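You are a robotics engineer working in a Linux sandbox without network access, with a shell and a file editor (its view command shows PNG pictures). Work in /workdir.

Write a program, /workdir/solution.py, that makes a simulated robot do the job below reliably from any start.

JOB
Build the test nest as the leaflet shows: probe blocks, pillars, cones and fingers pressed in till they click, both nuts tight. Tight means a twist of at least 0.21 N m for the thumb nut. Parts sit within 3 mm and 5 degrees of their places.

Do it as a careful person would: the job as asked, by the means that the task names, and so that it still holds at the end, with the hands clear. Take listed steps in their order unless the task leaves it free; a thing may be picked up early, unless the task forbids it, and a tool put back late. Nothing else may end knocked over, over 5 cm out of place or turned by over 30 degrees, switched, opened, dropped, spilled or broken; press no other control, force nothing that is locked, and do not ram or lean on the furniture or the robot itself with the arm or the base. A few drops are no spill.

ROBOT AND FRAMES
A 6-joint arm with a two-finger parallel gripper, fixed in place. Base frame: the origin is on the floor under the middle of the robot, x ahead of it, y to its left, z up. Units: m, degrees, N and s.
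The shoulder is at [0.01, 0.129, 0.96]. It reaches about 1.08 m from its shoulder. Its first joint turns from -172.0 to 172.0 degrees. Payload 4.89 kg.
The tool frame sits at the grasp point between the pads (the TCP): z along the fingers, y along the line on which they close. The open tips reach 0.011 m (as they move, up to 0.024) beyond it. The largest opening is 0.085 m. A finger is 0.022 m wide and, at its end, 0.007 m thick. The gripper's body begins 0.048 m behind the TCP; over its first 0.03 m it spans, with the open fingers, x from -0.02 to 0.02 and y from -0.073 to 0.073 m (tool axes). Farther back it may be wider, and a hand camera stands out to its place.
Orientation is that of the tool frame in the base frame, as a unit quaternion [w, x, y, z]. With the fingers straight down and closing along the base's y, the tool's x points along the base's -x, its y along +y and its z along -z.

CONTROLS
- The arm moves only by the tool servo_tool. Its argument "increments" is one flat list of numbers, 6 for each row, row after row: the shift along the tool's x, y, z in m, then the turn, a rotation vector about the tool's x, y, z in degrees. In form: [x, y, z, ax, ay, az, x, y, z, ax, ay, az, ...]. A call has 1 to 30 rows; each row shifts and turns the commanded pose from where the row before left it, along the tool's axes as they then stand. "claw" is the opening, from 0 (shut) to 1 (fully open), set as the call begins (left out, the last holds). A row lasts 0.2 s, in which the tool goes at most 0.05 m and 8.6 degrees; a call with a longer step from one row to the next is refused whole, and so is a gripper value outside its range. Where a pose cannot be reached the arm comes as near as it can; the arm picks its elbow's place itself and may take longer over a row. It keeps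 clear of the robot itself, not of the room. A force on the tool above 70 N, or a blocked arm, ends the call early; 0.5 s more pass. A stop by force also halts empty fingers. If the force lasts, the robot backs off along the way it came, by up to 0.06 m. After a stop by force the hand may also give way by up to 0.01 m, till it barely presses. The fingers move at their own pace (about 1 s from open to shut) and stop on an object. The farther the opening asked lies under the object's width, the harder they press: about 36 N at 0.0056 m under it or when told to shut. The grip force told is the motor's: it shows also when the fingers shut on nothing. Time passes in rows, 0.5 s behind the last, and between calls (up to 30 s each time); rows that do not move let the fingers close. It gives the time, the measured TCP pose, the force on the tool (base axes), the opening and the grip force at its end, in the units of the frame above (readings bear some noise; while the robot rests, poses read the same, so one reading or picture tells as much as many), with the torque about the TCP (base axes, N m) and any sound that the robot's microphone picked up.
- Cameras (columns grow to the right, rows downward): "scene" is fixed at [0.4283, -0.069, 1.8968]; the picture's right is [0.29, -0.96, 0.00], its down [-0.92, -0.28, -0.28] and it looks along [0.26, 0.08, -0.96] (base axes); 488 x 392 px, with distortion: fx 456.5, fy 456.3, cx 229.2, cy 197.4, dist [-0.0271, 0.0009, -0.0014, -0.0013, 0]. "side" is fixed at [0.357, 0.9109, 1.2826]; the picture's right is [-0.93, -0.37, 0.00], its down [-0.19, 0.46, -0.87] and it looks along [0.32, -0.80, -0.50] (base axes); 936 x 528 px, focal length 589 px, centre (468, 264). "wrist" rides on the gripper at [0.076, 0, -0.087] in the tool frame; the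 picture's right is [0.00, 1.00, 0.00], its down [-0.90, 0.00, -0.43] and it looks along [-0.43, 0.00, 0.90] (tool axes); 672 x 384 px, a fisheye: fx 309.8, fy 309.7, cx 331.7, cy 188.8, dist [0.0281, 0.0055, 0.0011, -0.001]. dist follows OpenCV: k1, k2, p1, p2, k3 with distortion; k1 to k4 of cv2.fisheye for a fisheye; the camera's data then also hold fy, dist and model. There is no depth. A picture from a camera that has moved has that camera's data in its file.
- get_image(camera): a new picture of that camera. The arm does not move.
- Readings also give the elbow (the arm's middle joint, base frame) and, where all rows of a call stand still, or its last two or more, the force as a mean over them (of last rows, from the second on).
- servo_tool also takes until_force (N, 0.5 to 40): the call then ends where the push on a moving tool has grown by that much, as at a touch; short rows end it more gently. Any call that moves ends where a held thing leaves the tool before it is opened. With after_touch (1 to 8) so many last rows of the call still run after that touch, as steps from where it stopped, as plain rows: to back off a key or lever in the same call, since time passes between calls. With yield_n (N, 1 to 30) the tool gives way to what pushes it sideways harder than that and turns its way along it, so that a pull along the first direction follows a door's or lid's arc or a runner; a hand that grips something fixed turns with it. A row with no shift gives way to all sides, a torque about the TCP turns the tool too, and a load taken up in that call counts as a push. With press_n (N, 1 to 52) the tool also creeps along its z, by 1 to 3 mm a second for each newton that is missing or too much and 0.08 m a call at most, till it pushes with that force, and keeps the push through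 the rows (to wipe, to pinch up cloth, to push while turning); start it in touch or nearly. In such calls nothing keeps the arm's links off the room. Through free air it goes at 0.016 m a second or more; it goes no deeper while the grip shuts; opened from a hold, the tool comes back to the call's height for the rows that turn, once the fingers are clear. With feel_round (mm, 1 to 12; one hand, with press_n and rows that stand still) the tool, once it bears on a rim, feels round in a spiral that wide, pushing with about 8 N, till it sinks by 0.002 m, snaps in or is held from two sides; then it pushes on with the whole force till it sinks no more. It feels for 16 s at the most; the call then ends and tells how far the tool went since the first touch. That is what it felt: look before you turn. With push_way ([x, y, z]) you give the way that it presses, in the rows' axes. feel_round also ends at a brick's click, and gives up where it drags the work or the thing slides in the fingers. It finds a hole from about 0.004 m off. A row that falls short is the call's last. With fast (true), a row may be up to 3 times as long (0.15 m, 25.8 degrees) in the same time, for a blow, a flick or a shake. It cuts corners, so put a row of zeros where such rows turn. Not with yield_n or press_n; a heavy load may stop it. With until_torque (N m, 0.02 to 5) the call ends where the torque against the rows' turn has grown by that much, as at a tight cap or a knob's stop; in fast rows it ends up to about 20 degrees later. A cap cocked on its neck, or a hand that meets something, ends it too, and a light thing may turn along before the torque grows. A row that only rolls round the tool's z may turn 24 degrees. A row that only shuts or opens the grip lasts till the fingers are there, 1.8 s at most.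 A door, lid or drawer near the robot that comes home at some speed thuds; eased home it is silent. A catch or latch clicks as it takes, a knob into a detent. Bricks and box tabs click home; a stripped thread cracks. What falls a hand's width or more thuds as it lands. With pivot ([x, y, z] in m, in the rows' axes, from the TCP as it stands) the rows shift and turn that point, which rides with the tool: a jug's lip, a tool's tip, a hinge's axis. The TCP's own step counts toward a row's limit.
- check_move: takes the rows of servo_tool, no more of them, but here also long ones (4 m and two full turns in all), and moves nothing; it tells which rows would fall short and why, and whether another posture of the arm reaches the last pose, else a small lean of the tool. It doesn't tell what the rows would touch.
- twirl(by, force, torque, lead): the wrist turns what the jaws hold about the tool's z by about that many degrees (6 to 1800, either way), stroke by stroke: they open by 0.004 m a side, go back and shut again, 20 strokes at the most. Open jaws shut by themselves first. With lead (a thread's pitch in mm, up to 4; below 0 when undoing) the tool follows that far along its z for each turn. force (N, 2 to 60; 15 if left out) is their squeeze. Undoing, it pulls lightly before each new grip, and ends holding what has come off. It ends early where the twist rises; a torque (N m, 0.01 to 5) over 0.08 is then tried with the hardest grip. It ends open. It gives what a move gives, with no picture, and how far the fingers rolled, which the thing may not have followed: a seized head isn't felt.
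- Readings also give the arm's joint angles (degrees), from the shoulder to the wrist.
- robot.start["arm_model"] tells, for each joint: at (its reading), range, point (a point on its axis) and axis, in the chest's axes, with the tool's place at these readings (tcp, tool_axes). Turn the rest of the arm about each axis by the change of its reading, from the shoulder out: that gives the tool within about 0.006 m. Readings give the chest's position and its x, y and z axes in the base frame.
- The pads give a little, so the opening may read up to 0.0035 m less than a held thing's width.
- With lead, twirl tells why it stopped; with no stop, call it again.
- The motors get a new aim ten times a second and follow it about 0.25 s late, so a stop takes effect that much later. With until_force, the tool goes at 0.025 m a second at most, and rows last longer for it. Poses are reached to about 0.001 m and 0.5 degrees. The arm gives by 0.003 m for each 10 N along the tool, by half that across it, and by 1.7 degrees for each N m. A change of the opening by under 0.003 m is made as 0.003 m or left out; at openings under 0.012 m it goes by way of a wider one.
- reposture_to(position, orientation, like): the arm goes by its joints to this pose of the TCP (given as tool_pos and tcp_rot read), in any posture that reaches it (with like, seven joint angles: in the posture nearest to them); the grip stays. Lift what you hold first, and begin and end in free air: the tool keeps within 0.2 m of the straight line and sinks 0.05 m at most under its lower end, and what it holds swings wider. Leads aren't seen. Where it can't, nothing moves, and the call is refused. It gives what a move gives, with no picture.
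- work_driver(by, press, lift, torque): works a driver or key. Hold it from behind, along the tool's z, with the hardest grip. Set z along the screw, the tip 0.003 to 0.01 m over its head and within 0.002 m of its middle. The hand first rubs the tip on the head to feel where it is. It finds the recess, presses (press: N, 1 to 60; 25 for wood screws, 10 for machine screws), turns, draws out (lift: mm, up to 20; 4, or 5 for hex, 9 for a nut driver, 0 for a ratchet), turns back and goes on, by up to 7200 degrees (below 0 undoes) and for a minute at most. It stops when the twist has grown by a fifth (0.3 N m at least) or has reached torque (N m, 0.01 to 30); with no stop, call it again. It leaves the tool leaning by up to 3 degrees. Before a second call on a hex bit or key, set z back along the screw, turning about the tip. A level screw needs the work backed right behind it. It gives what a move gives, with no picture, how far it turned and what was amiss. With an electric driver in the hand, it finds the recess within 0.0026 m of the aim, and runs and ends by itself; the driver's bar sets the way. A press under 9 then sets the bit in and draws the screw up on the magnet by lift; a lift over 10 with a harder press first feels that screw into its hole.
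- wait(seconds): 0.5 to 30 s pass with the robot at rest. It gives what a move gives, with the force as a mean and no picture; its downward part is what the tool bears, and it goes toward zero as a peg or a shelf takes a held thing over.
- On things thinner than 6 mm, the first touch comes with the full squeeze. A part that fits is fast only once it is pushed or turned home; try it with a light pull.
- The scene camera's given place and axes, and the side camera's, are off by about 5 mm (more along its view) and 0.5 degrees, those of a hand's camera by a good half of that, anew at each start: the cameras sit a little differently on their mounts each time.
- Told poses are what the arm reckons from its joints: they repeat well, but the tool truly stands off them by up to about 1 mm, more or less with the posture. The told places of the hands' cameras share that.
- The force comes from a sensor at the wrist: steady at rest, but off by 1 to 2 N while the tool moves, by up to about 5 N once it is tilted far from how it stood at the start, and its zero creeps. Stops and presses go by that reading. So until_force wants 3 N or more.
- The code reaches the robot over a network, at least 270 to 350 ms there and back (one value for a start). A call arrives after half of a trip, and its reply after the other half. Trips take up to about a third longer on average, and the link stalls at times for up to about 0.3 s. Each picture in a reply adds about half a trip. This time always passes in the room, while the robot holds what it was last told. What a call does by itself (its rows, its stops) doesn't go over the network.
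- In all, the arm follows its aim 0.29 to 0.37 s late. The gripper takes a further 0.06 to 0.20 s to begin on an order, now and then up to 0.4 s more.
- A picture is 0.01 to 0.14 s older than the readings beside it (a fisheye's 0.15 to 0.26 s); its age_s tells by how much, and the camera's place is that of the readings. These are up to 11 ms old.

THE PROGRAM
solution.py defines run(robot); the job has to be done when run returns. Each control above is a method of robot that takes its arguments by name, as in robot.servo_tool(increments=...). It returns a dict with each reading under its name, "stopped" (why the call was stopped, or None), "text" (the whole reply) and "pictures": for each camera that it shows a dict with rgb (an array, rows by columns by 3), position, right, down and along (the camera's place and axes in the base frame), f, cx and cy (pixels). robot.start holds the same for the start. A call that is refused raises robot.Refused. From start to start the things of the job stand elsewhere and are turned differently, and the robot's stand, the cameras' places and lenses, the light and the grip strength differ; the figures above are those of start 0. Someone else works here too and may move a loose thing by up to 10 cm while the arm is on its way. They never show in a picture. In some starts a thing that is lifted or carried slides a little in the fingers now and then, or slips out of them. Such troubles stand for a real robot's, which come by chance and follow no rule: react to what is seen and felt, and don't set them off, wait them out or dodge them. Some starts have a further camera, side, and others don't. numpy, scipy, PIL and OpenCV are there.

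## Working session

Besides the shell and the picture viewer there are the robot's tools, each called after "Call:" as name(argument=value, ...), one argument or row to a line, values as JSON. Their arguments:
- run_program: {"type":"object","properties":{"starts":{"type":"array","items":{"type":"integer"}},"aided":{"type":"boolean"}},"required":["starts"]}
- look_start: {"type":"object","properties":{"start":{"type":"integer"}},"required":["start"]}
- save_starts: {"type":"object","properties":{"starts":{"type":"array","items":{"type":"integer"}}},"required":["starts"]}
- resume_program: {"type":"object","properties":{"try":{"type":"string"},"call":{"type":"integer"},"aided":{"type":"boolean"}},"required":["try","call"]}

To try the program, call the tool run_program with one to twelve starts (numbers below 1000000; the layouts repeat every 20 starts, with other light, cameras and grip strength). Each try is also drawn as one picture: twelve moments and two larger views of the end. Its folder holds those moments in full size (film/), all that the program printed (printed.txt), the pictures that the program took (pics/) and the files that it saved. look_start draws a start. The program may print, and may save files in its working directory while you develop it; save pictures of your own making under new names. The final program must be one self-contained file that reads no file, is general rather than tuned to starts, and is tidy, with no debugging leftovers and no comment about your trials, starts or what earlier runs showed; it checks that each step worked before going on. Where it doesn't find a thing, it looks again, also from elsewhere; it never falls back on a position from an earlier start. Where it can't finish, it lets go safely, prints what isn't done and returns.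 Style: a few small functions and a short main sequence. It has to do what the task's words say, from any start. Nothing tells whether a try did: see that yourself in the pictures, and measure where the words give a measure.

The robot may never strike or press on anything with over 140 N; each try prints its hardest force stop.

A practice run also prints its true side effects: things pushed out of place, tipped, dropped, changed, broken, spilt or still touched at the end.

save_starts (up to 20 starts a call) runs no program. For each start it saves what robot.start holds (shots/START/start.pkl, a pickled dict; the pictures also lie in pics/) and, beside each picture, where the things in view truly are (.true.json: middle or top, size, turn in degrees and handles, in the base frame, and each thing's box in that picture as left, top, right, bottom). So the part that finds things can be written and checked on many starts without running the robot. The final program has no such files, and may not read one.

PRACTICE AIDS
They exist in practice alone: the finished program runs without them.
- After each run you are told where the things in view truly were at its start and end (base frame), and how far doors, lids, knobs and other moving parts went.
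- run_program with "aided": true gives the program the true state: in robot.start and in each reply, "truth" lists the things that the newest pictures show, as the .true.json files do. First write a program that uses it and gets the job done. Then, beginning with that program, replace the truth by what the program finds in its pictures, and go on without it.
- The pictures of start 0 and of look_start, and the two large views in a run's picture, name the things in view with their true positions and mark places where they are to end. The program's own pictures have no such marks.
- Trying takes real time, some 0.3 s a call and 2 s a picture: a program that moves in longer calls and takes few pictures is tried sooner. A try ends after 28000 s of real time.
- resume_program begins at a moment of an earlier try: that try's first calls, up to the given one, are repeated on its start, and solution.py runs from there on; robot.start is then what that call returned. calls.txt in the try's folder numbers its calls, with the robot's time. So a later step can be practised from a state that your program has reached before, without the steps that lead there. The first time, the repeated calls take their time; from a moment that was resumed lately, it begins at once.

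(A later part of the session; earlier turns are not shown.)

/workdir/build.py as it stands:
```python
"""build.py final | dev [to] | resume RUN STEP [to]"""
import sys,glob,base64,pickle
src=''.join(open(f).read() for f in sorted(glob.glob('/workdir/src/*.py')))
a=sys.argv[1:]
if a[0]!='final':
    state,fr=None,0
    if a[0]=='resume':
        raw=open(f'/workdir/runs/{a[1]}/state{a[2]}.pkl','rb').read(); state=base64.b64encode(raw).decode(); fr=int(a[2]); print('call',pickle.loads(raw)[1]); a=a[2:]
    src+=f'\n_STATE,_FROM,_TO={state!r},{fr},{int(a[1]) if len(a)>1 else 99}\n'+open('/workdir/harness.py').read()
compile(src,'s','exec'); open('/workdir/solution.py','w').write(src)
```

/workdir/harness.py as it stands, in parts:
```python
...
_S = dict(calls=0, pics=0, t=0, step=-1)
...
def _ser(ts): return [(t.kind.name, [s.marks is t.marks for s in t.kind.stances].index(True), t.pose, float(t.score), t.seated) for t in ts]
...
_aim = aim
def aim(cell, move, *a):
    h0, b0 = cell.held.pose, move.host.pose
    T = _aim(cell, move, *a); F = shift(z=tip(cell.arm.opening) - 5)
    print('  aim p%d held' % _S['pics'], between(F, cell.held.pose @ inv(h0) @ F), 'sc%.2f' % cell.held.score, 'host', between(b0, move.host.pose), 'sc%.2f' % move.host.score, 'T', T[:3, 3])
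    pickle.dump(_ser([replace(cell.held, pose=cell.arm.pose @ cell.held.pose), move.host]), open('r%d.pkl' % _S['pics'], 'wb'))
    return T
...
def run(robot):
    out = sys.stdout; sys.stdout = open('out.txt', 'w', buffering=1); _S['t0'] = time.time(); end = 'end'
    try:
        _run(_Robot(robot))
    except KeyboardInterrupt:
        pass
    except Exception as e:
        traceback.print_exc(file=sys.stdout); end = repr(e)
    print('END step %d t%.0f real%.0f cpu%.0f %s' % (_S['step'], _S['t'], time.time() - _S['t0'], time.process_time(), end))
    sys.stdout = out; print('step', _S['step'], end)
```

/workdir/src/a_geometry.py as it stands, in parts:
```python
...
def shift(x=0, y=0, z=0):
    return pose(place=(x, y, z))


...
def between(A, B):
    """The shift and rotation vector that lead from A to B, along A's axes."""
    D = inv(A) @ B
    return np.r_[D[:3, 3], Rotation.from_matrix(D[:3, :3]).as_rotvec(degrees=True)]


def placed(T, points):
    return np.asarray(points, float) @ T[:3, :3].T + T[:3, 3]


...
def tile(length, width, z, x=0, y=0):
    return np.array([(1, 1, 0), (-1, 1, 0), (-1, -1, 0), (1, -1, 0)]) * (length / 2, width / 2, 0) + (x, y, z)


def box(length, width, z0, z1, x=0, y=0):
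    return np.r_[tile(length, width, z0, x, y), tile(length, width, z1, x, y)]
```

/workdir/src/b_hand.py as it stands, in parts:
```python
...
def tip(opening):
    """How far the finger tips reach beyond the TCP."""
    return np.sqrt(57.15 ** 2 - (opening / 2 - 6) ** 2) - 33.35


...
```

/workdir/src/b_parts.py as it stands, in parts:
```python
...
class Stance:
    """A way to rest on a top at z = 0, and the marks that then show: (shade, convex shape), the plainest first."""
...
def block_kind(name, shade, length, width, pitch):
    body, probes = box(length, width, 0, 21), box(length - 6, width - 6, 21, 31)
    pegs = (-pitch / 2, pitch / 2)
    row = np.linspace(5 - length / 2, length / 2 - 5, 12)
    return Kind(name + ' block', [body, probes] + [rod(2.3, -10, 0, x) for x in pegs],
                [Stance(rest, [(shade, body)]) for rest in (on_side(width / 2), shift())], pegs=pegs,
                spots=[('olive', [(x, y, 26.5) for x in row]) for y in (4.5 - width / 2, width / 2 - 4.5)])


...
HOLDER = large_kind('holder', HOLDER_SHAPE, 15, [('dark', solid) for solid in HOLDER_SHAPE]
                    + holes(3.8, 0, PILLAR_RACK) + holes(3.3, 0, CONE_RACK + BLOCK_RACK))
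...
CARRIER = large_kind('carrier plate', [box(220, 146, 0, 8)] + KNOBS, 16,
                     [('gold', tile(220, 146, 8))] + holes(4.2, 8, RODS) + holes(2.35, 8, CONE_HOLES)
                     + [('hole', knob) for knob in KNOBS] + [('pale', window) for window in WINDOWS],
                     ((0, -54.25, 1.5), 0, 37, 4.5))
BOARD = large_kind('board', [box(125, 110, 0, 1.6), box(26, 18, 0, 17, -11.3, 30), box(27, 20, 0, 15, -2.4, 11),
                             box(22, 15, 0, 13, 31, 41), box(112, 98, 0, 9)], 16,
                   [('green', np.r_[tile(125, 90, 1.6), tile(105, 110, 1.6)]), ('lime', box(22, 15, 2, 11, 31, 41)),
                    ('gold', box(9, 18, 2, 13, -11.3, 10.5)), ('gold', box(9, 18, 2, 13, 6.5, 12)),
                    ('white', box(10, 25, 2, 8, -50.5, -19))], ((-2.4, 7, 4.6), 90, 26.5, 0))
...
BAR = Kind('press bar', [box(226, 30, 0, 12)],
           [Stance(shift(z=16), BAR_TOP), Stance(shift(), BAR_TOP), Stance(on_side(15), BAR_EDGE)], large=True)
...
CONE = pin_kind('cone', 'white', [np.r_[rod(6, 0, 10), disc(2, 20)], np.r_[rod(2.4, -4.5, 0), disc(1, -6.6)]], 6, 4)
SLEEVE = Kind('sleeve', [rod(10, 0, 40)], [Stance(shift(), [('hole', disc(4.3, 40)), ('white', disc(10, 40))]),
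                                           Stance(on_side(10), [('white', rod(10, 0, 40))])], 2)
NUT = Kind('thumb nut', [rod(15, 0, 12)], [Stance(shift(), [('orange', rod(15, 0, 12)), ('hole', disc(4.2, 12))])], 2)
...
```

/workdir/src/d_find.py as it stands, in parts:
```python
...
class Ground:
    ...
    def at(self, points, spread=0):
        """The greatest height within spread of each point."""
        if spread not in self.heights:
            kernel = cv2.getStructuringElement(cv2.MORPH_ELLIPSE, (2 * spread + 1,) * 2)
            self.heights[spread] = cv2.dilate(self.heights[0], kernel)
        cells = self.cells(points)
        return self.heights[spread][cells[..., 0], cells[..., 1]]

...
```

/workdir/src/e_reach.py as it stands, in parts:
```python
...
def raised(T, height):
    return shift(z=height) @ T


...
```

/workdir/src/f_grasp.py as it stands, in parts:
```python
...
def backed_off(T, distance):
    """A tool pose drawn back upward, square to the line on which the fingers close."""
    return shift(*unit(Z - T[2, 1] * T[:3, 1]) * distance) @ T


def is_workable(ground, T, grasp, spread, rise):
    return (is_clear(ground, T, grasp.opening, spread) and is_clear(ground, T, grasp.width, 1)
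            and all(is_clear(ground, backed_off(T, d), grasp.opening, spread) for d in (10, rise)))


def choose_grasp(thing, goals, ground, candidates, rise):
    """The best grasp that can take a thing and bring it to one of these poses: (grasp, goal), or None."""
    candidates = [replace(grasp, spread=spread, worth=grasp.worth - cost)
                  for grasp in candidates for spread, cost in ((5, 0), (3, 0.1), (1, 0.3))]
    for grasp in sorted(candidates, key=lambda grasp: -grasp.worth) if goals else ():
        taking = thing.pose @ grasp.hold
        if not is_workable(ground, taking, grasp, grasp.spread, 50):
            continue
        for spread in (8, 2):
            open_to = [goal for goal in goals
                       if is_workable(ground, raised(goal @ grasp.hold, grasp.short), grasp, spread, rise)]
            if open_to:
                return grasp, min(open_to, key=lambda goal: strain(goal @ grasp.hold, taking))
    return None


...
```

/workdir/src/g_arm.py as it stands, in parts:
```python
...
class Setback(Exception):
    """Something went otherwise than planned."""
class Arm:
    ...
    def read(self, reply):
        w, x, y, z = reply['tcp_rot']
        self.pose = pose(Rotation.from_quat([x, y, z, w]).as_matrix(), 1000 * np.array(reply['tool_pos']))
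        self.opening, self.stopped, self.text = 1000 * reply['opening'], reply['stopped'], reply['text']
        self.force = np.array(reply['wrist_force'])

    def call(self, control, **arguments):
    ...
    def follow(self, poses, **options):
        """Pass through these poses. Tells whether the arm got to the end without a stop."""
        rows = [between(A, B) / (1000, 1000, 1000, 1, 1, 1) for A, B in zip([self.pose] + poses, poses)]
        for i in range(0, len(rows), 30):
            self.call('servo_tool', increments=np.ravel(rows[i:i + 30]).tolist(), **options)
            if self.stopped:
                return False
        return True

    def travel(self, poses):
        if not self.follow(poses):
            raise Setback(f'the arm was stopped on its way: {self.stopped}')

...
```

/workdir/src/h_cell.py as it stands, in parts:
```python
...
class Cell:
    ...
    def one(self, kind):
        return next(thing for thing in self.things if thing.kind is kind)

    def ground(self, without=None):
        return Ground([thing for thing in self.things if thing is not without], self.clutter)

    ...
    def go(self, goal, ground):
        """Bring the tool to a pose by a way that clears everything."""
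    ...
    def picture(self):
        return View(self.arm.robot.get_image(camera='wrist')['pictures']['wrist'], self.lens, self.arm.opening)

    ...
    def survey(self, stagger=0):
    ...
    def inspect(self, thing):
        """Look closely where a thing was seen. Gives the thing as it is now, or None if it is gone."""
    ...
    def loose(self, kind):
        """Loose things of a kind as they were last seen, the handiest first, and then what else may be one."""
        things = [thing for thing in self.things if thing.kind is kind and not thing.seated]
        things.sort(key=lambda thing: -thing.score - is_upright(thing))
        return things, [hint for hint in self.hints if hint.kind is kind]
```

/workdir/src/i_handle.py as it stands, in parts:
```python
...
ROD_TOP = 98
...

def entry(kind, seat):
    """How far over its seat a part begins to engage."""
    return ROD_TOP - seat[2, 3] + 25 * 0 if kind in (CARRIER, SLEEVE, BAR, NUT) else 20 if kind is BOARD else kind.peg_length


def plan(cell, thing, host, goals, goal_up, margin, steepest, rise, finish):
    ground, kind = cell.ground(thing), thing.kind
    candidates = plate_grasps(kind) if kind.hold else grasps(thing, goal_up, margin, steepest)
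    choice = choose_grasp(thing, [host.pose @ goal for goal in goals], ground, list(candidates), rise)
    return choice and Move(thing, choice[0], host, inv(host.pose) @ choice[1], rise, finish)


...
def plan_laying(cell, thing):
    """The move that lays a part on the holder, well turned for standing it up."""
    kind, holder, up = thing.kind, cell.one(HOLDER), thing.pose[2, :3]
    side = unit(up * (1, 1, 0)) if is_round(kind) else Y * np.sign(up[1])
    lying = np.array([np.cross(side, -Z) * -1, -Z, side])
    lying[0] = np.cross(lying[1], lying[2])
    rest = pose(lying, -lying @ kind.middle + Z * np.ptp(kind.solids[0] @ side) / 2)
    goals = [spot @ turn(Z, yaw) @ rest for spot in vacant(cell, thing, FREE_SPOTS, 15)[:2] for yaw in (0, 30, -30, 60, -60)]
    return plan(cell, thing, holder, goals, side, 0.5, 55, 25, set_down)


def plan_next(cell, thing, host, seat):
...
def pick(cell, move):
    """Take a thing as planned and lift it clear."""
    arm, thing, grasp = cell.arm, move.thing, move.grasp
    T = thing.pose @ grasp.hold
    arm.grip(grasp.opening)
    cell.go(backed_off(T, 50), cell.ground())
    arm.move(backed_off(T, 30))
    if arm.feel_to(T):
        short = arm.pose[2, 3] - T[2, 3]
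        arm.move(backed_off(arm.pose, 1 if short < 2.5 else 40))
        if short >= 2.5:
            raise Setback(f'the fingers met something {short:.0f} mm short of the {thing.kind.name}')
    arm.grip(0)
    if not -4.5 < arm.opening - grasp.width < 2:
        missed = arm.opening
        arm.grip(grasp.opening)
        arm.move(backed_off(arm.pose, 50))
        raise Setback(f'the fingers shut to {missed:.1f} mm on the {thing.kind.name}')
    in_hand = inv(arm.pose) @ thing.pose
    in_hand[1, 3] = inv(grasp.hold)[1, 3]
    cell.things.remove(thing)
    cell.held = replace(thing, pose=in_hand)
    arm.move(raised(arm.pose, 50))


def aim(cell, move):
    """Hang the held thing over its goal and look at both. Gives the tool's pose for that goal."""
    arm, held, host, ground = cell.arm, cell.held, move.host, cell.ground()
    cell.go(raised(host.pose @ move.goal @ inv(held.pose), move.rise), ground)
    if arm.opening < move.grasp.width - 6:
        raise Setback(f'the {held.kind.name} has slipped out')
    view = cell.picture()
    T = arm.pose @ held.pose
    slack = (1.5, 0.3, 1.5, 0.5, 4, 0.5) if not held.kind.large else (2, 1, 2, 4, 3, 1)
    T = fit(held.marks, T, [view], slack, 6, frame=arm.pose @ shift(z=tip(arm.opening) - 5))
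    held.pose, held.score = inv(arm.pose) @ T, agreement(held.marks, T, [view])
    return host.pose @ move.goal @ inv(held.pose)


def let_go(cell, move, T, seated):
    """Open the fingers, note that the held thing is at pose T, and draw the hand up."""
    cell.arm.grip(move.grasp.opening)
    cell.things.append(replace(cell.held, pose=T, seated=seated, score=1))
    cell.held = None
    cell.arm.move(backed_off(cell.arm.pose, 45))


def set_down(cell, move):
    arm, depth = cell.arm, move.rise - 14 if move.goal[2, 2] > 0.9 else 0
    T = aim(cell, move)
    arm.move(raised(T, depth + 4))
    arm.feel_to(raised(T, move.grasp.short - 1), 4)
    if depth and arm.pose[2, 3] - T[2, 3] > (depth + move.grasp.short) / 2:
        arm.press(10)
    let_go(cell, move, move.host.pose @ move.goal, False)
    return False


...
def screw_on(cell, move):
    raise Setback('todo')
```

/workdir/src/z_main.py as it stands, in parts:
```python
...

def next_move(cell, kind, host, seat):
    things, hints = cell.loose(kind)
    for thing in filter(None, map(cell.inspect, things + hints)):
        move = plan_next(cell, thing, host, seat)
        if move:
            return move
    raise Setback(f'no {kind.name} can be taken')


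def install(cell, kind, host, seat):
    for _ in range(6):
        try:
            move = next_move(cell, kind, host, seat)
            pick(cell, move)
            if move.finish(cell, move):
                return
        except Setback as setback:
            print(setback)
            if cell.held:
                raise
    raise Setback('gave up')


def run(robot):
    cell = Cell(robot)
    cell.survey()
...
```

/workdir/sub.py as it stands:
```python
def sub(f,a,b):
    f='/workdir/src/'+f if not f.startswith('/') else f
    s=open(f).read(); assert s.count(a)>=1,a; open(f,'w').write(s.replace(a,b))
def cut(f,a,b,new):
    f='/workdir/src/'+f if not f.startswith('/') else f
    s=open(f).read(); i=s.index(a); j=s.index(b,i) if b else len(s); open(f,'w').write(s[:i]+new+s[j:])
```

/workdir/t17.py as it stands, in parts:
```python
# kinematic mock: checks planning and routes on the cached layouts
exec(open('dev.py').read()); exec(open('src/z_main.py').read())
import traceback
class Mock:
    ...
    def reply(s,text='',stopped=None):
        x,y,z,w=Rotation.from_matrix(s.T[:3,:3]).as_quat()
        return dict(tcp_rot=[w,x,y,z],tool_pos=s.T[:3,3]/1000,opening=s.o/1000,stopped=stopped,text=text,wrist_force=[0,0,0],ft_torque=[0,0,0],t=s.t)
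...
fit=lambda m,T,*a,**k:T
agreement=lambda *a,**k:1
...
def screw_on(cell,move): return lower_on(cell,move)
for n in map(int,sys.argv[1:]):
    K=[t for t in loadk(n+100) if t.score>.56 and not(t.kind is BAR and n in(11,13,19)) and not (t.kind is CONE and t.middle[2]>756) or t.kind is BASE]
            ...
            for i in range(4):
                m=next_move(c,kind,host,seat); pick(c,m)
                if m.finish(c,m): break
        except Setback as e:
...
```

View /workdir/v/a.jpg

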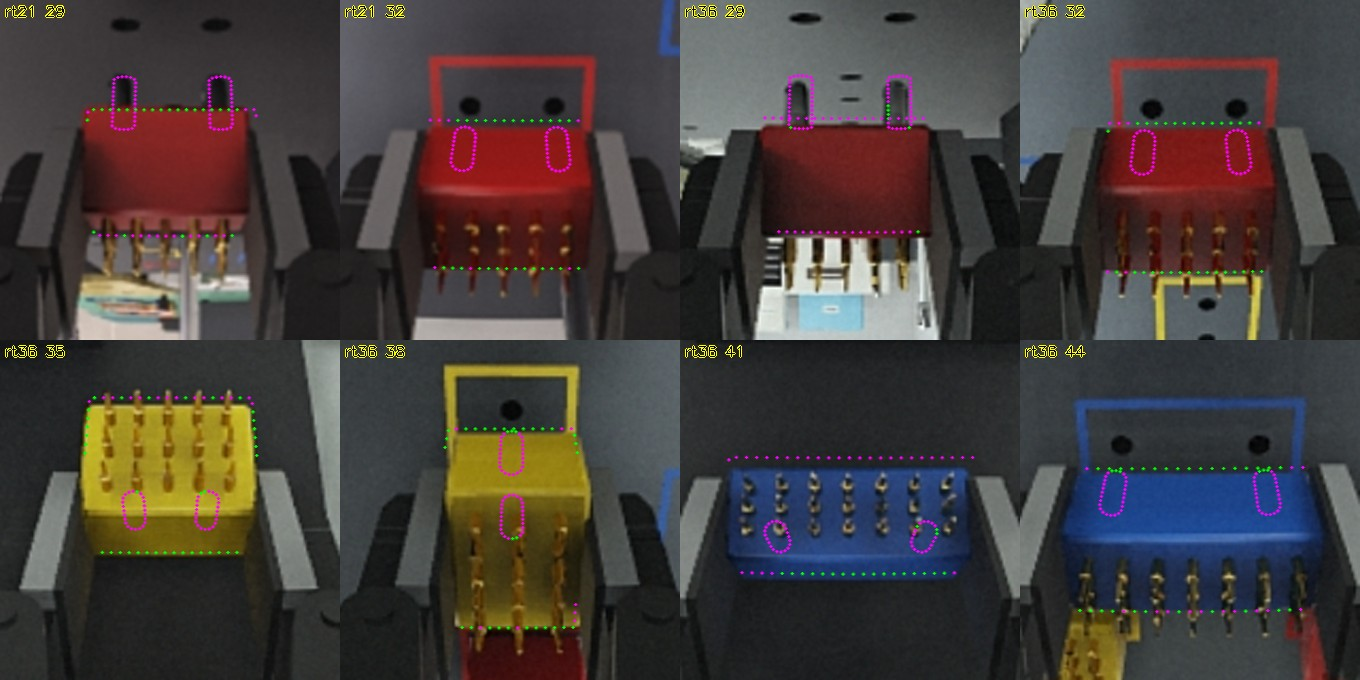

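```bash
cd /workdir; export OMP_NUM_THREADS=1 OPENBLAS_NUM_THREADS=1
cat > e1.py <<'EOF'
from sub import *
sub('a_geometry.py','''    return np.r_[tile(length, width, z0, x, y), tile(length, width, z1, x, y)]
''','''    return np.r_[tile(length, width, z0, x, y), tile(length, width, z1, x, y)]


def bevelled(corners, bevel):
    inward = np.sign(corners.mean(axis=0) - corners) * bevel
    return np.concatenate([corners + inward * (1 - axis) for axis in (X, Y, Z)])
''')
sub('b_parts.py','[Stance(rest, [(shade, body)]) for rest','[Stance(rest, [(shade, bevelled(body, 0.9))]) for rest')
sub('f_grasp.py','for d in (10, rise)))','for d in (10, 28, max(rise, 45) + 5)))')
sub('f_grasp.py','grasp.spread, 50):','grasp.spread, 45):')
sub('g_arm.py','''reply['stopped'], reply['text']
''','''reply['stopped'], reply['text']
        self.fell_short = 'out of reach' in self.text
''')
sub('g_arm.py','''            if self.stopped:
                return False''','''            if self.stopped or self.fell_short:
                return False''')
sub('g_arm.py',"{self.stopped}')","{self.stopped or \"out of reach\"}')")
cut('i_handle.py','def entry(','def plan(','''def entry(kind, seat):
    """How far over its seat a part begins to engage."""
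    if kind in (CARRIER, SLEEVE, BAR, NUT):
        return ROD_TOP - seat[2, 3]
    return CONE.top if kind is BOARD else kind.peg_length


''')
cut('i_handle.py','    lying = np.array([np.cross(side','    rest = pose','''    lying = np.array([np.cross(side, Z), -Z, side])
''')
sub('i_handle.py','''    cell.go(backed_off(T, 50), cell.ground())
    arm.move(backed_off(T, 30))
''','''    cell.go(backed_off(T, 32), cell.ground())
''')
sub('i_handle.py','arm.move(backed_off(arm.pose, 50))','arm.move(backed_off(arm.pose, 45))')
sub('i_handle.py','arm.move(raised(arm.pose, 50))','arm.move(raised(arm.pose, 45))')
sub('i_handle.py','''    arm.move(raised(arm.pose, 45))


def aim''','''

def aim''')
cut('i_handle.py','def aim(','def let_go','''def aim(cell, move):
    """Hang the held thing over its goal and see how it lies in the hand. Gives the tool's pose for that goal."""
    arm, held, goal = cell.arm, cell.held, move.host.pose @ move.goal
    cell.go(raised(goal @ inv(held.pose), move.rise), cell.ground())
    if arm.opening < move.grasp.width - 6:
        raise Setback(f'the {held.kind.name} has slipped out')
    view, T = cell.picture(), arm.pose @ held.pose
    seen = fit(held.marks, T, [view], (1.5, 0.3, 3, 0, 1, 0), 8, frame=arm.pose @ shift(z=tip(arm.opening) - 5))
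    held.seen = between(held.pose, inv(arm.pose) @ seen), agreement(held.marks, T, [view]), agreement(held.marks, seen, [view])
    if norm(seen[:3, 3] - T[:3, 3]) > 3.5:
        held.pose = inv(arm.pose) @ seen
    return goal @ inv(held.pose)


''')
sub('i_handle.py','''    raise Setback('todo')
''','''    raise Setback('todo')


def put_back(cell, move):
    """Return the held thing to where it was taken from, or note where it fell."""
    arm, held, holder = cell.arm, cell.held, cell.one(HOLDER)
    try:
        if arm.opening > move.grasp.width - 6:
            set_down(cell, replace(move, host=holder, goal=inv(holder.pose) @ move.thing.pose, rise=24,
                                   grasp=replace(move.grasp, short=0)))
    finally:
        if cell.held and arm.opening < move.grasp.width - 6:
            cell.held, place = None, placed(arm.pose @ held.pose, held.kind.middle)
            cell.inspect(replace(held, pose=raised(arm.pose @ held.pose, cell.ground().at(place) + 8 - place[2])))


def carry_out(cell, move):
    """Pick a thing up and bring it to its goal. Tells whether that is its seat in the nest."""
    pick(cell, move)
    try:
        cell.arm.move(raised(cell.arm.pose, 45))
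        return move.finish(cell, move)
    except Setback:
        if cell.held:
            put_back(cell, move)
        raise
''')
sub('i_handle.py',"depth = cell.arm, move.rise - 14 if move.goal[2, 2] > 0.9 else 0","depth = cell.arm, move.thing.kind.peg_length * (move.goal[2, 2] > 0.9)")
cut('z_main.py','def next_move','def run','''def next_move(cell, kind, host, seat):
    for stagger in (None, 50, -50):
        if stagger:
            cell.survey(stagger)
        things, hints = cell.loose(kind)
        for thing in filter(None, map(cell.inspect, things + hints)):
            move = plan_next(cell, thing, host, seat)
            if move:
                return move
    raise KeyboardInterrupt(f'no {kind.name} can be taken')


def install(cell, kind, host, seat):
    for _ in range(8):
        try:
            if carry_out(cell, next_move(cell, kind, host, seat)):
                return
        except Setback as setback:
            print(setback)
            if cell.held:
                raise
    raise Setback('gave up')


''')
cut('/workdir/harness.py',"    h0, b0 = cell.held.pose","    pickle.dump(_ser([replace","""    T = _aim(cell, move, *a)
    print('  aim p%d held' % _S['pics'], cell.held.seen[0], 'sc%.2f>%.2f' % cell.held.seen[1:], 'T', T[:3, 3])
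""")
sub('/workdir/harness.py',"""    except KeyboardInterrupt:
        pass""","""    except KeyboardInterrupt as e:
        end = str(e) or end""")
sub('/workdir/harness.py',"traceback.print_exc(file=sys.stdout); end = repr(e)","end = repr(e); isinstance(e, Setback) or traceback.print_exc(file=sys.stdout)")
sub('/workdir/t17.py',"m=next_move(c,kind,host,seat); pick(c,m)\n                if m.finish(c,m): break","m=next_move(c,kind,host,seat)\n                if carry_out(c,m): break")
sub('/workdir/t17.py',"for n in map","def nosurvey(*a): raise Setback('stuck')\nCell.survey=nosurvey\nfor n in map")
EOF
python e1.py; sed -n '/^def plan_laying/,/^def plan_next/p' src/i_handle.py; python t17.py 1 14 > o1.txt 2>&1 & python t17.py 2 17 > o2.txt 2>&1; wait; cat o1.txt o2.txt
```

```text
def plan_laying(cell, thing):
    """The move that lays a part on the holder, well turned for standing it up."""
    kind, holder, up = thing.kind, cell.one(HOLDER), thing.pose[2, :3]
    side = unit(up * (1, 1, 0)) if is_round(kind) else Y * np.sign(up[1])
    lying = np.array([np.cross(side, Z), -Z, side])
    rest = pose(lying, -lying @ kind.middle + Z * np.ptp(kind.solids[0] @ side) / 2)
    goals = [spot @ turn(Z, yaw) @ rest for spot in vacant(cell, thing, FREE_SPOTS, 15)[:2] for yaw in (0, 30, -30, 60, -60)]
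    return plan(cell, thing, holder, goals, side, 0.5, 55, 25, set_down)


def plan_next(cell, thing, host, seat):
1: scan 18 cal 8 t1039 pics122 cpu37s
14: scan 18 cal 8 t1043 pics122 cpu40s
2: scan 18 cal 8 [unreach][unreach][press bar: stuck @['next_move']] t1112 pics133 cpu55s
17: scan 18 cal 8 t1099 pics128 cpu46s
```

```bash
cd /workdir; python build.py dev 16
```

```text
(no output)
```

Call:
run_program(
  starts=[21,25,34,36],
)

```text
start 21: the program ran to its end; ended at 1300 s after 587 calls; force stops 0; side effects: none; picture: runs/012_start21/film.png
truly, at the start (base frame, m): nest base middle [0.645, 0.11, 0.8], turned 92.0 degrees; carrier plate middle [0.542, -0.202, 0.771], turned -73.0 degrees; reference board middle [0.715, -0.105, 0.764], turned -90.0 degrees; spacer sleeve middle [0.819, -0.232, 0.76], turned -13.0 degrees; spacer sleeve middle [0.769, 0.048, 0.76], turned -58.0 degrees; press bar middle [0.495, 0.125, 0.762], turned -94.0 degrees; red probe block middle [0.532, 0.602, 0.75], turned 168.0 degrees; blue probe block middle [0.447, 0.332, 0.749], turned 15.0 degrees; yellow probe block middle [0.727, 0.577, 0.752], turned -120.0 degrees; support pillar middle [0.809, 0.428, 0.747], turned 37.0 degrees; support pillar middle [0.529, 0.286, 0.747], turned -11.0 degrees; support pillar middle [0.455, 0.294, 0.747], turned 80.0 degrees; support pillar middle [0.459, 0.392, 0.747], turned 43.0 degrees; guide cone middle [0.454, 0.488, 0.746], turned -154.0 degrees; guide cone middle [0.474, 0.568, 0.746], turned -38.0 degrees; guide cone middle [0.791, 0.571, 0.746], turned -89.0 degrees
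truly, at the end (base frame, m): nest base middle [0.644, 0.109, 0.8], turned 92.0 degrees; carrier plate middle [0.643, 0.108, 0.801], turned 92.0 degrees; reference board middle [0.643, 0.108, 0.802], turned 93.0 degrees; spacer sleeve middle [0.64, 0.207, 0.814], turned 39.0 degrees; spacer sleeve middle [0.647, 0.011, 0.814], turned -55.0 degrees; press bar middle [0.643, 0.109, 0.84], turned -88.0 degrees; red probe block middle [0.628, 0.068, 0.773], turned 92.0 degrees; blue probe block middle [0.672, 0.11, 0.773], turned 92.0 degrees; yellow probe block middle [0.62, 0.142, 0.773], turned 92.0 degrees; support pillar middle [0.589, 0.028, 0.769], turned -45.0 degrees; support pillar middle [0.699, 0.189, 0.769], turned -29.0 degrees; support pillar middle [0.705, 0.033, 0.769], turned 135.0 degrees; support pillar middle [0.583, 0.184, 0.769], turned -40.0 degrees; guide cone middle [0.703, 0.151, 0.8], turned 108.0 degrees; guide cone middle [0.616, 0.038, 0.8], turned 118.0 degrees; guide cone middle [0.583, 0.066, 0.8], turned 107.0 degrees
step 16 end

start 25: the program ran to its end; ended at 1121 s after 444 calls; force stops 0; side effects: none; picture: runs/012_start25/film.png
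truly, at the start (base frame, m): nest base middle [0.717, 0.026, 0.8], turned -86.0 degrees; carrier plate middle [0.574, -0.29, 0.771], turned -78.0 degrees; reference board middle [0.757, -0.186, 0.764], turned -10.0 degrees; spacer sleeve middle [0.85, -0.295, 0.76], turned -93.0 degrees; spacer sleeve middle [0.907, -0.355, 0.76], turned 152.0 degrees; press bar middle [0.539, 0.039, 0.755], turned -90.0 degrees; red probe block middle [0.685, 0.385, 0.767], turned -90.0 degrees; blue probe block middle [0.563, 0.502, 0.749], turned -145.0 degrees; yellow probe block middle [0.85, 0.416, 0.752], turned 131.0 degrees; support pillar middle [0.54, 0.188, 0.747], turned -104.0 degrees; support pillar middle [0.507, 0.291, 0.747], turned 75.0 degrees; support pillar middle [0.501, 0.215, 0.747], turned -7.0 degrees; support pillar middle [0.858, 0.222, 0.747], turned -40.0 degrees; guide cone middle [0.841, 0.185, 0.746], turned -56.0 degrees; guide cone middle [0.799, 0.182, 0.746], turned 58.0 degrees; guide cone middle [0.851, 0.357, 0.746], turned -76.0 degrees
truly, at the end (base frame, m): 
step 4 Setback('gave up')

start 34: the program ran to its end; ended at 1199 s after 550 calls; force stops 0; side effects: none; picture: runs/012_start34/film.png
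truly, at the start (base frame, m): nest base middle [0.778, 0.047, 0.8], turned 89.0 degrees; carrier plate middle [0.629, -0.224, 0.771], turned -86.0 degrees; reference board middle [0.792, -0.199, 0.763], turned 178.0 degrees; spacer sleeve middle [0.66, -0.369, 0.76], turned 31.0 degrees; spacer sleeve middle [0.923, -0.274, 0.76], turned 93.0 degrees; press bar middle [0.636, 0.053, 0.762], turned -99.0 degrees; red probe block middle [0.55, 0.218, 0.75], turned 61.0 degrees; blue probe block middle [0.541, 0.134, 0.749], turned -36.0 degrees; yellow probe block middle [0.735, 0.29, 0.767], turned -90.0 degrees; support pillar middle [0.564, 0.47, 0.747], turned 27.0 degrees; support pillar middle [0.648, 0.535, 0.747], turned 135.0 degrees; support pillar middle [0.762, 0.226, 0.747], turned -79.0 degrees; support pillar middle [0.891, 0.179, 0.747], turned -63.0 degrees; guide cone middle [0.548, 0.37, 0.746], turned -64.0 degrees; guide cone middle [0.621, 0.189, 0.746], turned 179.0 degrees; guide cone middle [0.68, 0.201, 0.746], turned 70.0 degrees
truly, at the end (base frame, m): nest base middle [0.778, 0.047, 0.8], turned 89.0 degrees; carrier plate middle [0.779, 0.047, 0.801], turned 89.0 degrees; reference board middle [0.779, 0.046, 0.802], turned 89.0 degrees; spacer sleeve middle [0.776, -0.052, 0.814], turned 80.0 degrees; spacer sleeve middle [0.78, 0.145, 0.814], turned -177.0 degrees; press bar middle [0.778, 0.047, 0.84], turned -91.0 degrees; red probe block middle [0.759, 0.007, 0.773], turned 89.0 degrees; blue probe block middle [0.806, 0.046, 0.773], turned 89.0 degrees; yellow probe block middle [0.757, 0.081, 0.773], turned -91.0 degrees; support pillar middle [0.838, 0.124, 0.769], turned 44.0 degrees; support pillar middle [0.722, 0.126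, 0.769], turned 151.0 degrees; support pillar middle [0.718, -0.03, 0.769], turned -159.0 degrees; support pillar middle [0.834, -0.032, 0.769], turned 167.0 degrees; guide cone middle [0.841, 0.085, 0.8], turned -52.0 degrees; guide cone middle [0.81, 0.115, 0.8], turned -168.0 degrees; guide cone middle [0.716, 0.009, 0.801], turned -81.0 degrees
step 16 end

start 36: the program ran to its end; ended at 1277 s after 574 calls; force stops 0; side effects: none; picture: runs/012_start36/film.png
truly, at the start (base frame, m): nest base middle [0.67, 0.119, 0.8], turned -96.0 degrees; carrier plate middle [0.508, -0.167, 0.771], turned -93.0 degrees; reference board middle [0.708, -0.091, 0.764], turned -85.0 degrees; spacer sleeve middle [0.863, -0.187, 0.76], turned -75.0 degrees; spacer sleeve middle [0.885, -0.137, 0.76], turned -148.0 degrees; press bar middle [0.5, 0.13, 0.762], turned -90.0 degrees; red probe block middle [0.602, 0.581, 0.75], turned -8.0 degrees; blue probe block middle [0.494, 0.566, 0.749], turned -108.0 degrees; yellow probe block middle [0.77, 0.297, 0.752], turned 11.0 degrees; support pillar middle [0.789, 0.492, 0.747], turned -96.0 degrees; support pillar middle [0.555, 0.578, 0.747], turned 43.0 degrees; support pillar middle [0.442, 0.121, 0.747], turned 122.0 degrees; support pillar middle [0.43, 0.366, 0.747], turned -84.0 degrees; guide cone middle [0.552, 0.199, 0.746], turned -161.0 degrees; guide cone middle [0.548, 0.24, 0.746], turned -30.0 degrees; guide cone middle [0.811, 0.497, 0.746], turned 42.0 degrees
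truly, at the end (base frame, m): nest base middle [0.669, 0.119, 0.8], turned -95.0 degrees; carrier plate middle [0.669, 0.119, 0.801], turned -95.0 degrees; reference board middle [0.669, 0.12, 0.802], turned -96.0 degrees; spacer sleeve middle [0.678, 0.216, 0.814], turned -5.0 degrees; spacer sleeve middle [0.66, 0.022, 0.814], turned -106.0 degrees; press bar middle [0.669, 0.118, 0.84], turned -95.0 degrees; red probe block middle [0.691, 0.157, 0.773], turned 85.0 degrees; blue probe block middle [0.641, 0.122, 0.773], turned 85.0 degrees; yellow probe block middle [0.688, 0.083, 0.773], turned 85.0 degrees; support pillar middle [0.619, 0.202, 0.769], turned 76.0 degrees; support pillar middle [0.734, 0.191, 0.769], turned -61.0 degrees; support pillar middle [0.72, 0.036, 0.769], turned -124.0 degrees; support pillar middle [0.604, 0.047, 0.769], turned -77.0 degrees; guide cone middle [0.633, 0.053, 0.8], turned 84.0 degrees; guide cone middle [0.604, 0.085, 0.8], turned 102.0 degrees; guide cone middle [0.734, 0.153, 0.801], turned 103.0 degrees
step 16 end
```

```bash
cd /workdir; python lg.py 012_start25 3 | cut -c1-190 | head -60
```

```text
== 012_start25
STEP 3 pillar c172 t374 real523 cpu43
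 inspect p51 pillar [505.2 287.4 745.1] tilt92 yaw-105 sc0.85 -> pillar [505.2 287.6 746.8] tilt90 yaw-105 sc0.81
 move pillar set_down goal [ -6.3 -59.2 7. ] up0.0 w34 worth0.63 short0.0 spread5 pick tilt0 cam0.0 slant0 at [499.6 293.9 763. ]
 - c180 t392 n11 {until_force: 5} p[500.1 294.2 762.8] F[0.5, 0.1, -0.1] o41.3
 - c181 t394 n1 {claw: 0.0} p[500. 294.1 763.6] F[0.2, -0.2, 1.0] o34.0 
 aim p52 held [ 0.3 -1.2 -0. 0. 0. -0. ] sc0.79>0.70 T [585. 319. 778.8]
 - c186 t400 n2 {until_force: 4} p[585.1 318.9 779.5] F[-0.5, -0.1, 1.8] o34.0
 inspect p54 pillar [584.3 310.9 762. ] tilt90 yaw-150 sc1.00 -> pillar [582.2 314.2 761.9] tilt90 yaw-149 sc0.84
 move pillar set_down goal [ 25. -40. -0.] up1.0 w14 worth0.84 short0.0 spread5 pick tilt30 cam-0.5 slant60 at [572.5 308.3 781.5]
 - c196 t420 n11 {until_force: 5} p[573. 308.3 782.4] F[-1.1, 1.0, 2.3] o20.8
 - c197 t421 n1 {claw: 0.0} p[572.8 308.2 782.5] F[-1.2, 0.7, 1.5] o14.0 
 aim p55 held [-0.1 -0.8 -0.6 -0.2 -0. -0. ] sc0.40>0.50 T [632.4 276.1 778.6]
 - c202 t431 n5 {until_force: 4} p[632.2 276.6 779.7] F[0.6, 0.2, -1.1] o14.0 r 5: TOUCH r 5: TOUCH
 inspect p57 pillar [614.2 285.9 767.5] tilt0 yaw-120 sc1.00 -> pillar [613.9 286.7 767.3] tilt0 yaw-1 sc0.83
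 move pillar press_in goal [-78. 58. 0.] up1.0 w14 worth1.00 short0.0 spread5 pick tilt0 cam0.0 slant0 at [613.9 286.7 783.1]
 - c212 t450 n11 {until_force: 5} p[613.9 286.4 783.1] F[-0.6, 0.3, 0.3] o20.8
 - c213 t452 n1 {claw: 0.0} p[614. 286.4 783.3] F[0.0, 0.3, 0.2] o14.0 
 aim p58 held [ 0. -0.8 -2.6 -0.4 0. -0. ] sc0.40>0.76 T [769.7 108. 789.5]
 - c218 t463 n2 {press_n: 25, feel_round: 4} p[769.5 107.6 788.4] F[0.1, -0.1, 1.9] o14.0 r 2: SANK | the tool went since the first touch: [-0.0001, -0.0002, -0.0072] | heard: snap | r 2: SA
STEP 4 pillar c220 t466 real632 cpu46
 inspect p60 pillar [496.5 216.8 745.3] tilt95 yaw172 sc0.84 -> pillar [496. 216.9 746.5] tilt90 yaw173 sc0.87
 move pillar set_down goal [ 25. -40. -0.] up1.0 w14 worth0.84 short0.0 spread5 pick tilt30 cam-0.5 slant60 at [484.8 218.3 766.1]
 - c228 t483 n11 {until_force: 5} p[484.5 218.3 766.5] F[-1.0, -0.2, 1.5] o20.8 r 11: TOUCH r 11: TOUCH
 - c230 t485 n1 {claw: 0.0} p[484.5 218.2 767.7] F[-1.3, -0.7, 0.9] o14.0 
 aim p61 held [-0. -0.5 -0.9 -0.3 -0. 0. ] sc0.52>0.53 T [630. 271.7 779.1]
 - c235 t496 n5 {until_force: 4} p[629.8 271.4 780.2] F[1.0, 0.2, -0.9] o14.0 r 5: TOUCH r 5: TOUCH
 inspect p63 pillar [614.2 285.9 767.5] tilt0 yaw-135 sc1.00 -> pillar [613.4 285.9 764.4] tilt0 yaw1 sc0.80
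 move pillar press_in goal [78. 58. 0.] up1.0 w14 worth1.00 short0.0 spread5 pick tilt0 cam0.0 slant0 at [613.4 285.9 780.2]
 - c245 t515 n11 {until_force: 5} p[613.3 286. 780.3] F[0.5, 0.0, 0.3] o20.8
 - c246 t517 n1 {claw: 0.0} p[613.6 286. 780.6] F[2.5, 0.0, 1.1] o14.0 
 aim p64 held [ 0. -0.9 0.6 -0.2 -0. -0. ] sc0.39>0.73 T [779.4 -47.6 789.7]
 - c251 t526 n2 {press_n: 25, feel_round: 4} p[779.1 -47.2 802.3] F[-0.2, 0.1, -0.3] o0.0 r 1: the held thing left the tool r 1: the held thing left the tool
 inspect p66 pillar [779.5 -46.9 769. ] tilt0 yaw64 sc0.80 -> pillar [833.9 -70.9 752.5] tilt0 yaw-0 sc0.84
the pillar has slipped out
 inspect p68 pillar [833.9 -70.9 752.5] tilt0 yaw-0 sc0.84 -> pillar [834. -70.7 752.2] tilt0 yaw-2 sc0.84
 move pillar press_in goal [78. 58. 0.] up1.0 w14 worth1.00 short0.0 spread5 pick tilt0 cam0.0 slant0 at [834. -70.7 768. ]
 - c266 t551 n11 {until_force: 5} p[833.8 -70.6 767.1] F[0.3, 0.4, -0.2] o20.8
 - c267 t553 n1 {claw: 0.0} p[833.8 -70.6 767.4] F[0.3, 0.3, 0.1] o14.0 
 aim p69 held [-0.1 -0.3 -0.9 -0.2 0. -0. ] sc0.36>0.46 T [779.4 -47.5 788.7]
 - c272 t577 n2 {press_n: 25, feel_round: 4} p[779.5 -49.1 788.3] F[1.9, -1.4, 5.5] o14.0 | the tool went since the first touch: [-0.0002, -0.0011, -0.0008]
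 aim p70 held [-0. -0.3 -0.7 -0.2 0. -0. ] sc0.42>0.48 T [779.4 -47.5 788.7]
 - c277 t600 n2 {press_n: 25, feel_round: 4} p[779.4 -46.4 787.6] F[-0.3, -2.1, 8.2] o14.0 | the tool went since the first touch: [-0.0001, 0.0016, -0.0008]
 aim p71 held [ 0.1 -0.1 0.5 0. -0. 0. ] sc0.47>0.44 T [779.4 -47.5 788.7]
 - c282 t623 n2 {press_n: 25, feel_round: 4} p[779. -48.4 787.3] F[1.0, -2.5, 5.3] o13.6 | the tool went since the first touch: [-0.0009, -0.0007, -0.0005]
 aim p72 held [-0.1 0. 0.7 0.1 -0. 0. ] sc0.38>0.37 T [833.9 -70.6 767.4]
 - c287 t632 n5 {until_force: 4} p[834. -70.1 766.8] F[0.2, 0.3, -0.4] o13.6
the pillar did not click
 inspect p74 pillar [834. -70.7 752.2] tilt0 yaw-2 sc1.00 -> pillar [833.1 -69.2 752.2] tilt0 yaw-0 sc0.84
 move pillar press_in goal [78. 58. 0.] up1.0 w14 worth1.00 short0.0 spread5 pick tilt0 cam0.0 slant0 at [833.1 -69.2 767.9]
 - c297 t648 n11 {until_force: 5} p[832.2 -69.4 766.9] F[0.2, 0.2, 0.0] o20.8
 - c298 t650 n1 {claw: 0.0} p[832.1 -69.4 767.1] F[0.0, 0.3, 0.4] o13.6 
 aim p75 held [ 0. 0. -0.6 -0.1 -0. -0. ] sc0.36>0.41 T [779.6 -47.7 788.4]
 - c303 t674 n2 {press_n: 25, feel_round: 4} p[779.3 -48.2 788.7] F[2.8, -2.0, 7.7] o13.6 | the tool went since the first touch: [-0.0008, -0.0012, -0.0005]
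 aim p76 held [-0. -0.4 -0.8 -0.2 -0. -0. ] sc0.40>0.47 T [779.6 -47.7 788.4]
 - c308 t697 n2 {press_n: 25, feel_round: 4} p[779.3 -49.6 788.2] F[1.8, -0.9, 5.6] o13.6 | the tool went since the first touch: [-0.0006, -0.0013, -0.0006]
 aim p77 held [-0. -0.3 -0.6 -0.1 -0. -0. ] sc0.44>0.49 T [779.6 -47.7 788.4]
 - c313 t720 n2 {press_n: 25, feel_round: 4} p[780.2 -46.5 787.7] F[-1.1, -1.6, 7.9] o13.6 | the tool went since the first touch: [-0.0001, 0.0014, -0.0004]
 aim p78 held [ 0. -0.3 0.5 -0. -0. -0. ] sc0.37>0.37 T [832.9 -69.4 767.1]
 - c318 t729 n5 {until_force: 4} p[832.9 -69.4 766.1] F[0.0, 0.1, -0.4] o13.6
```

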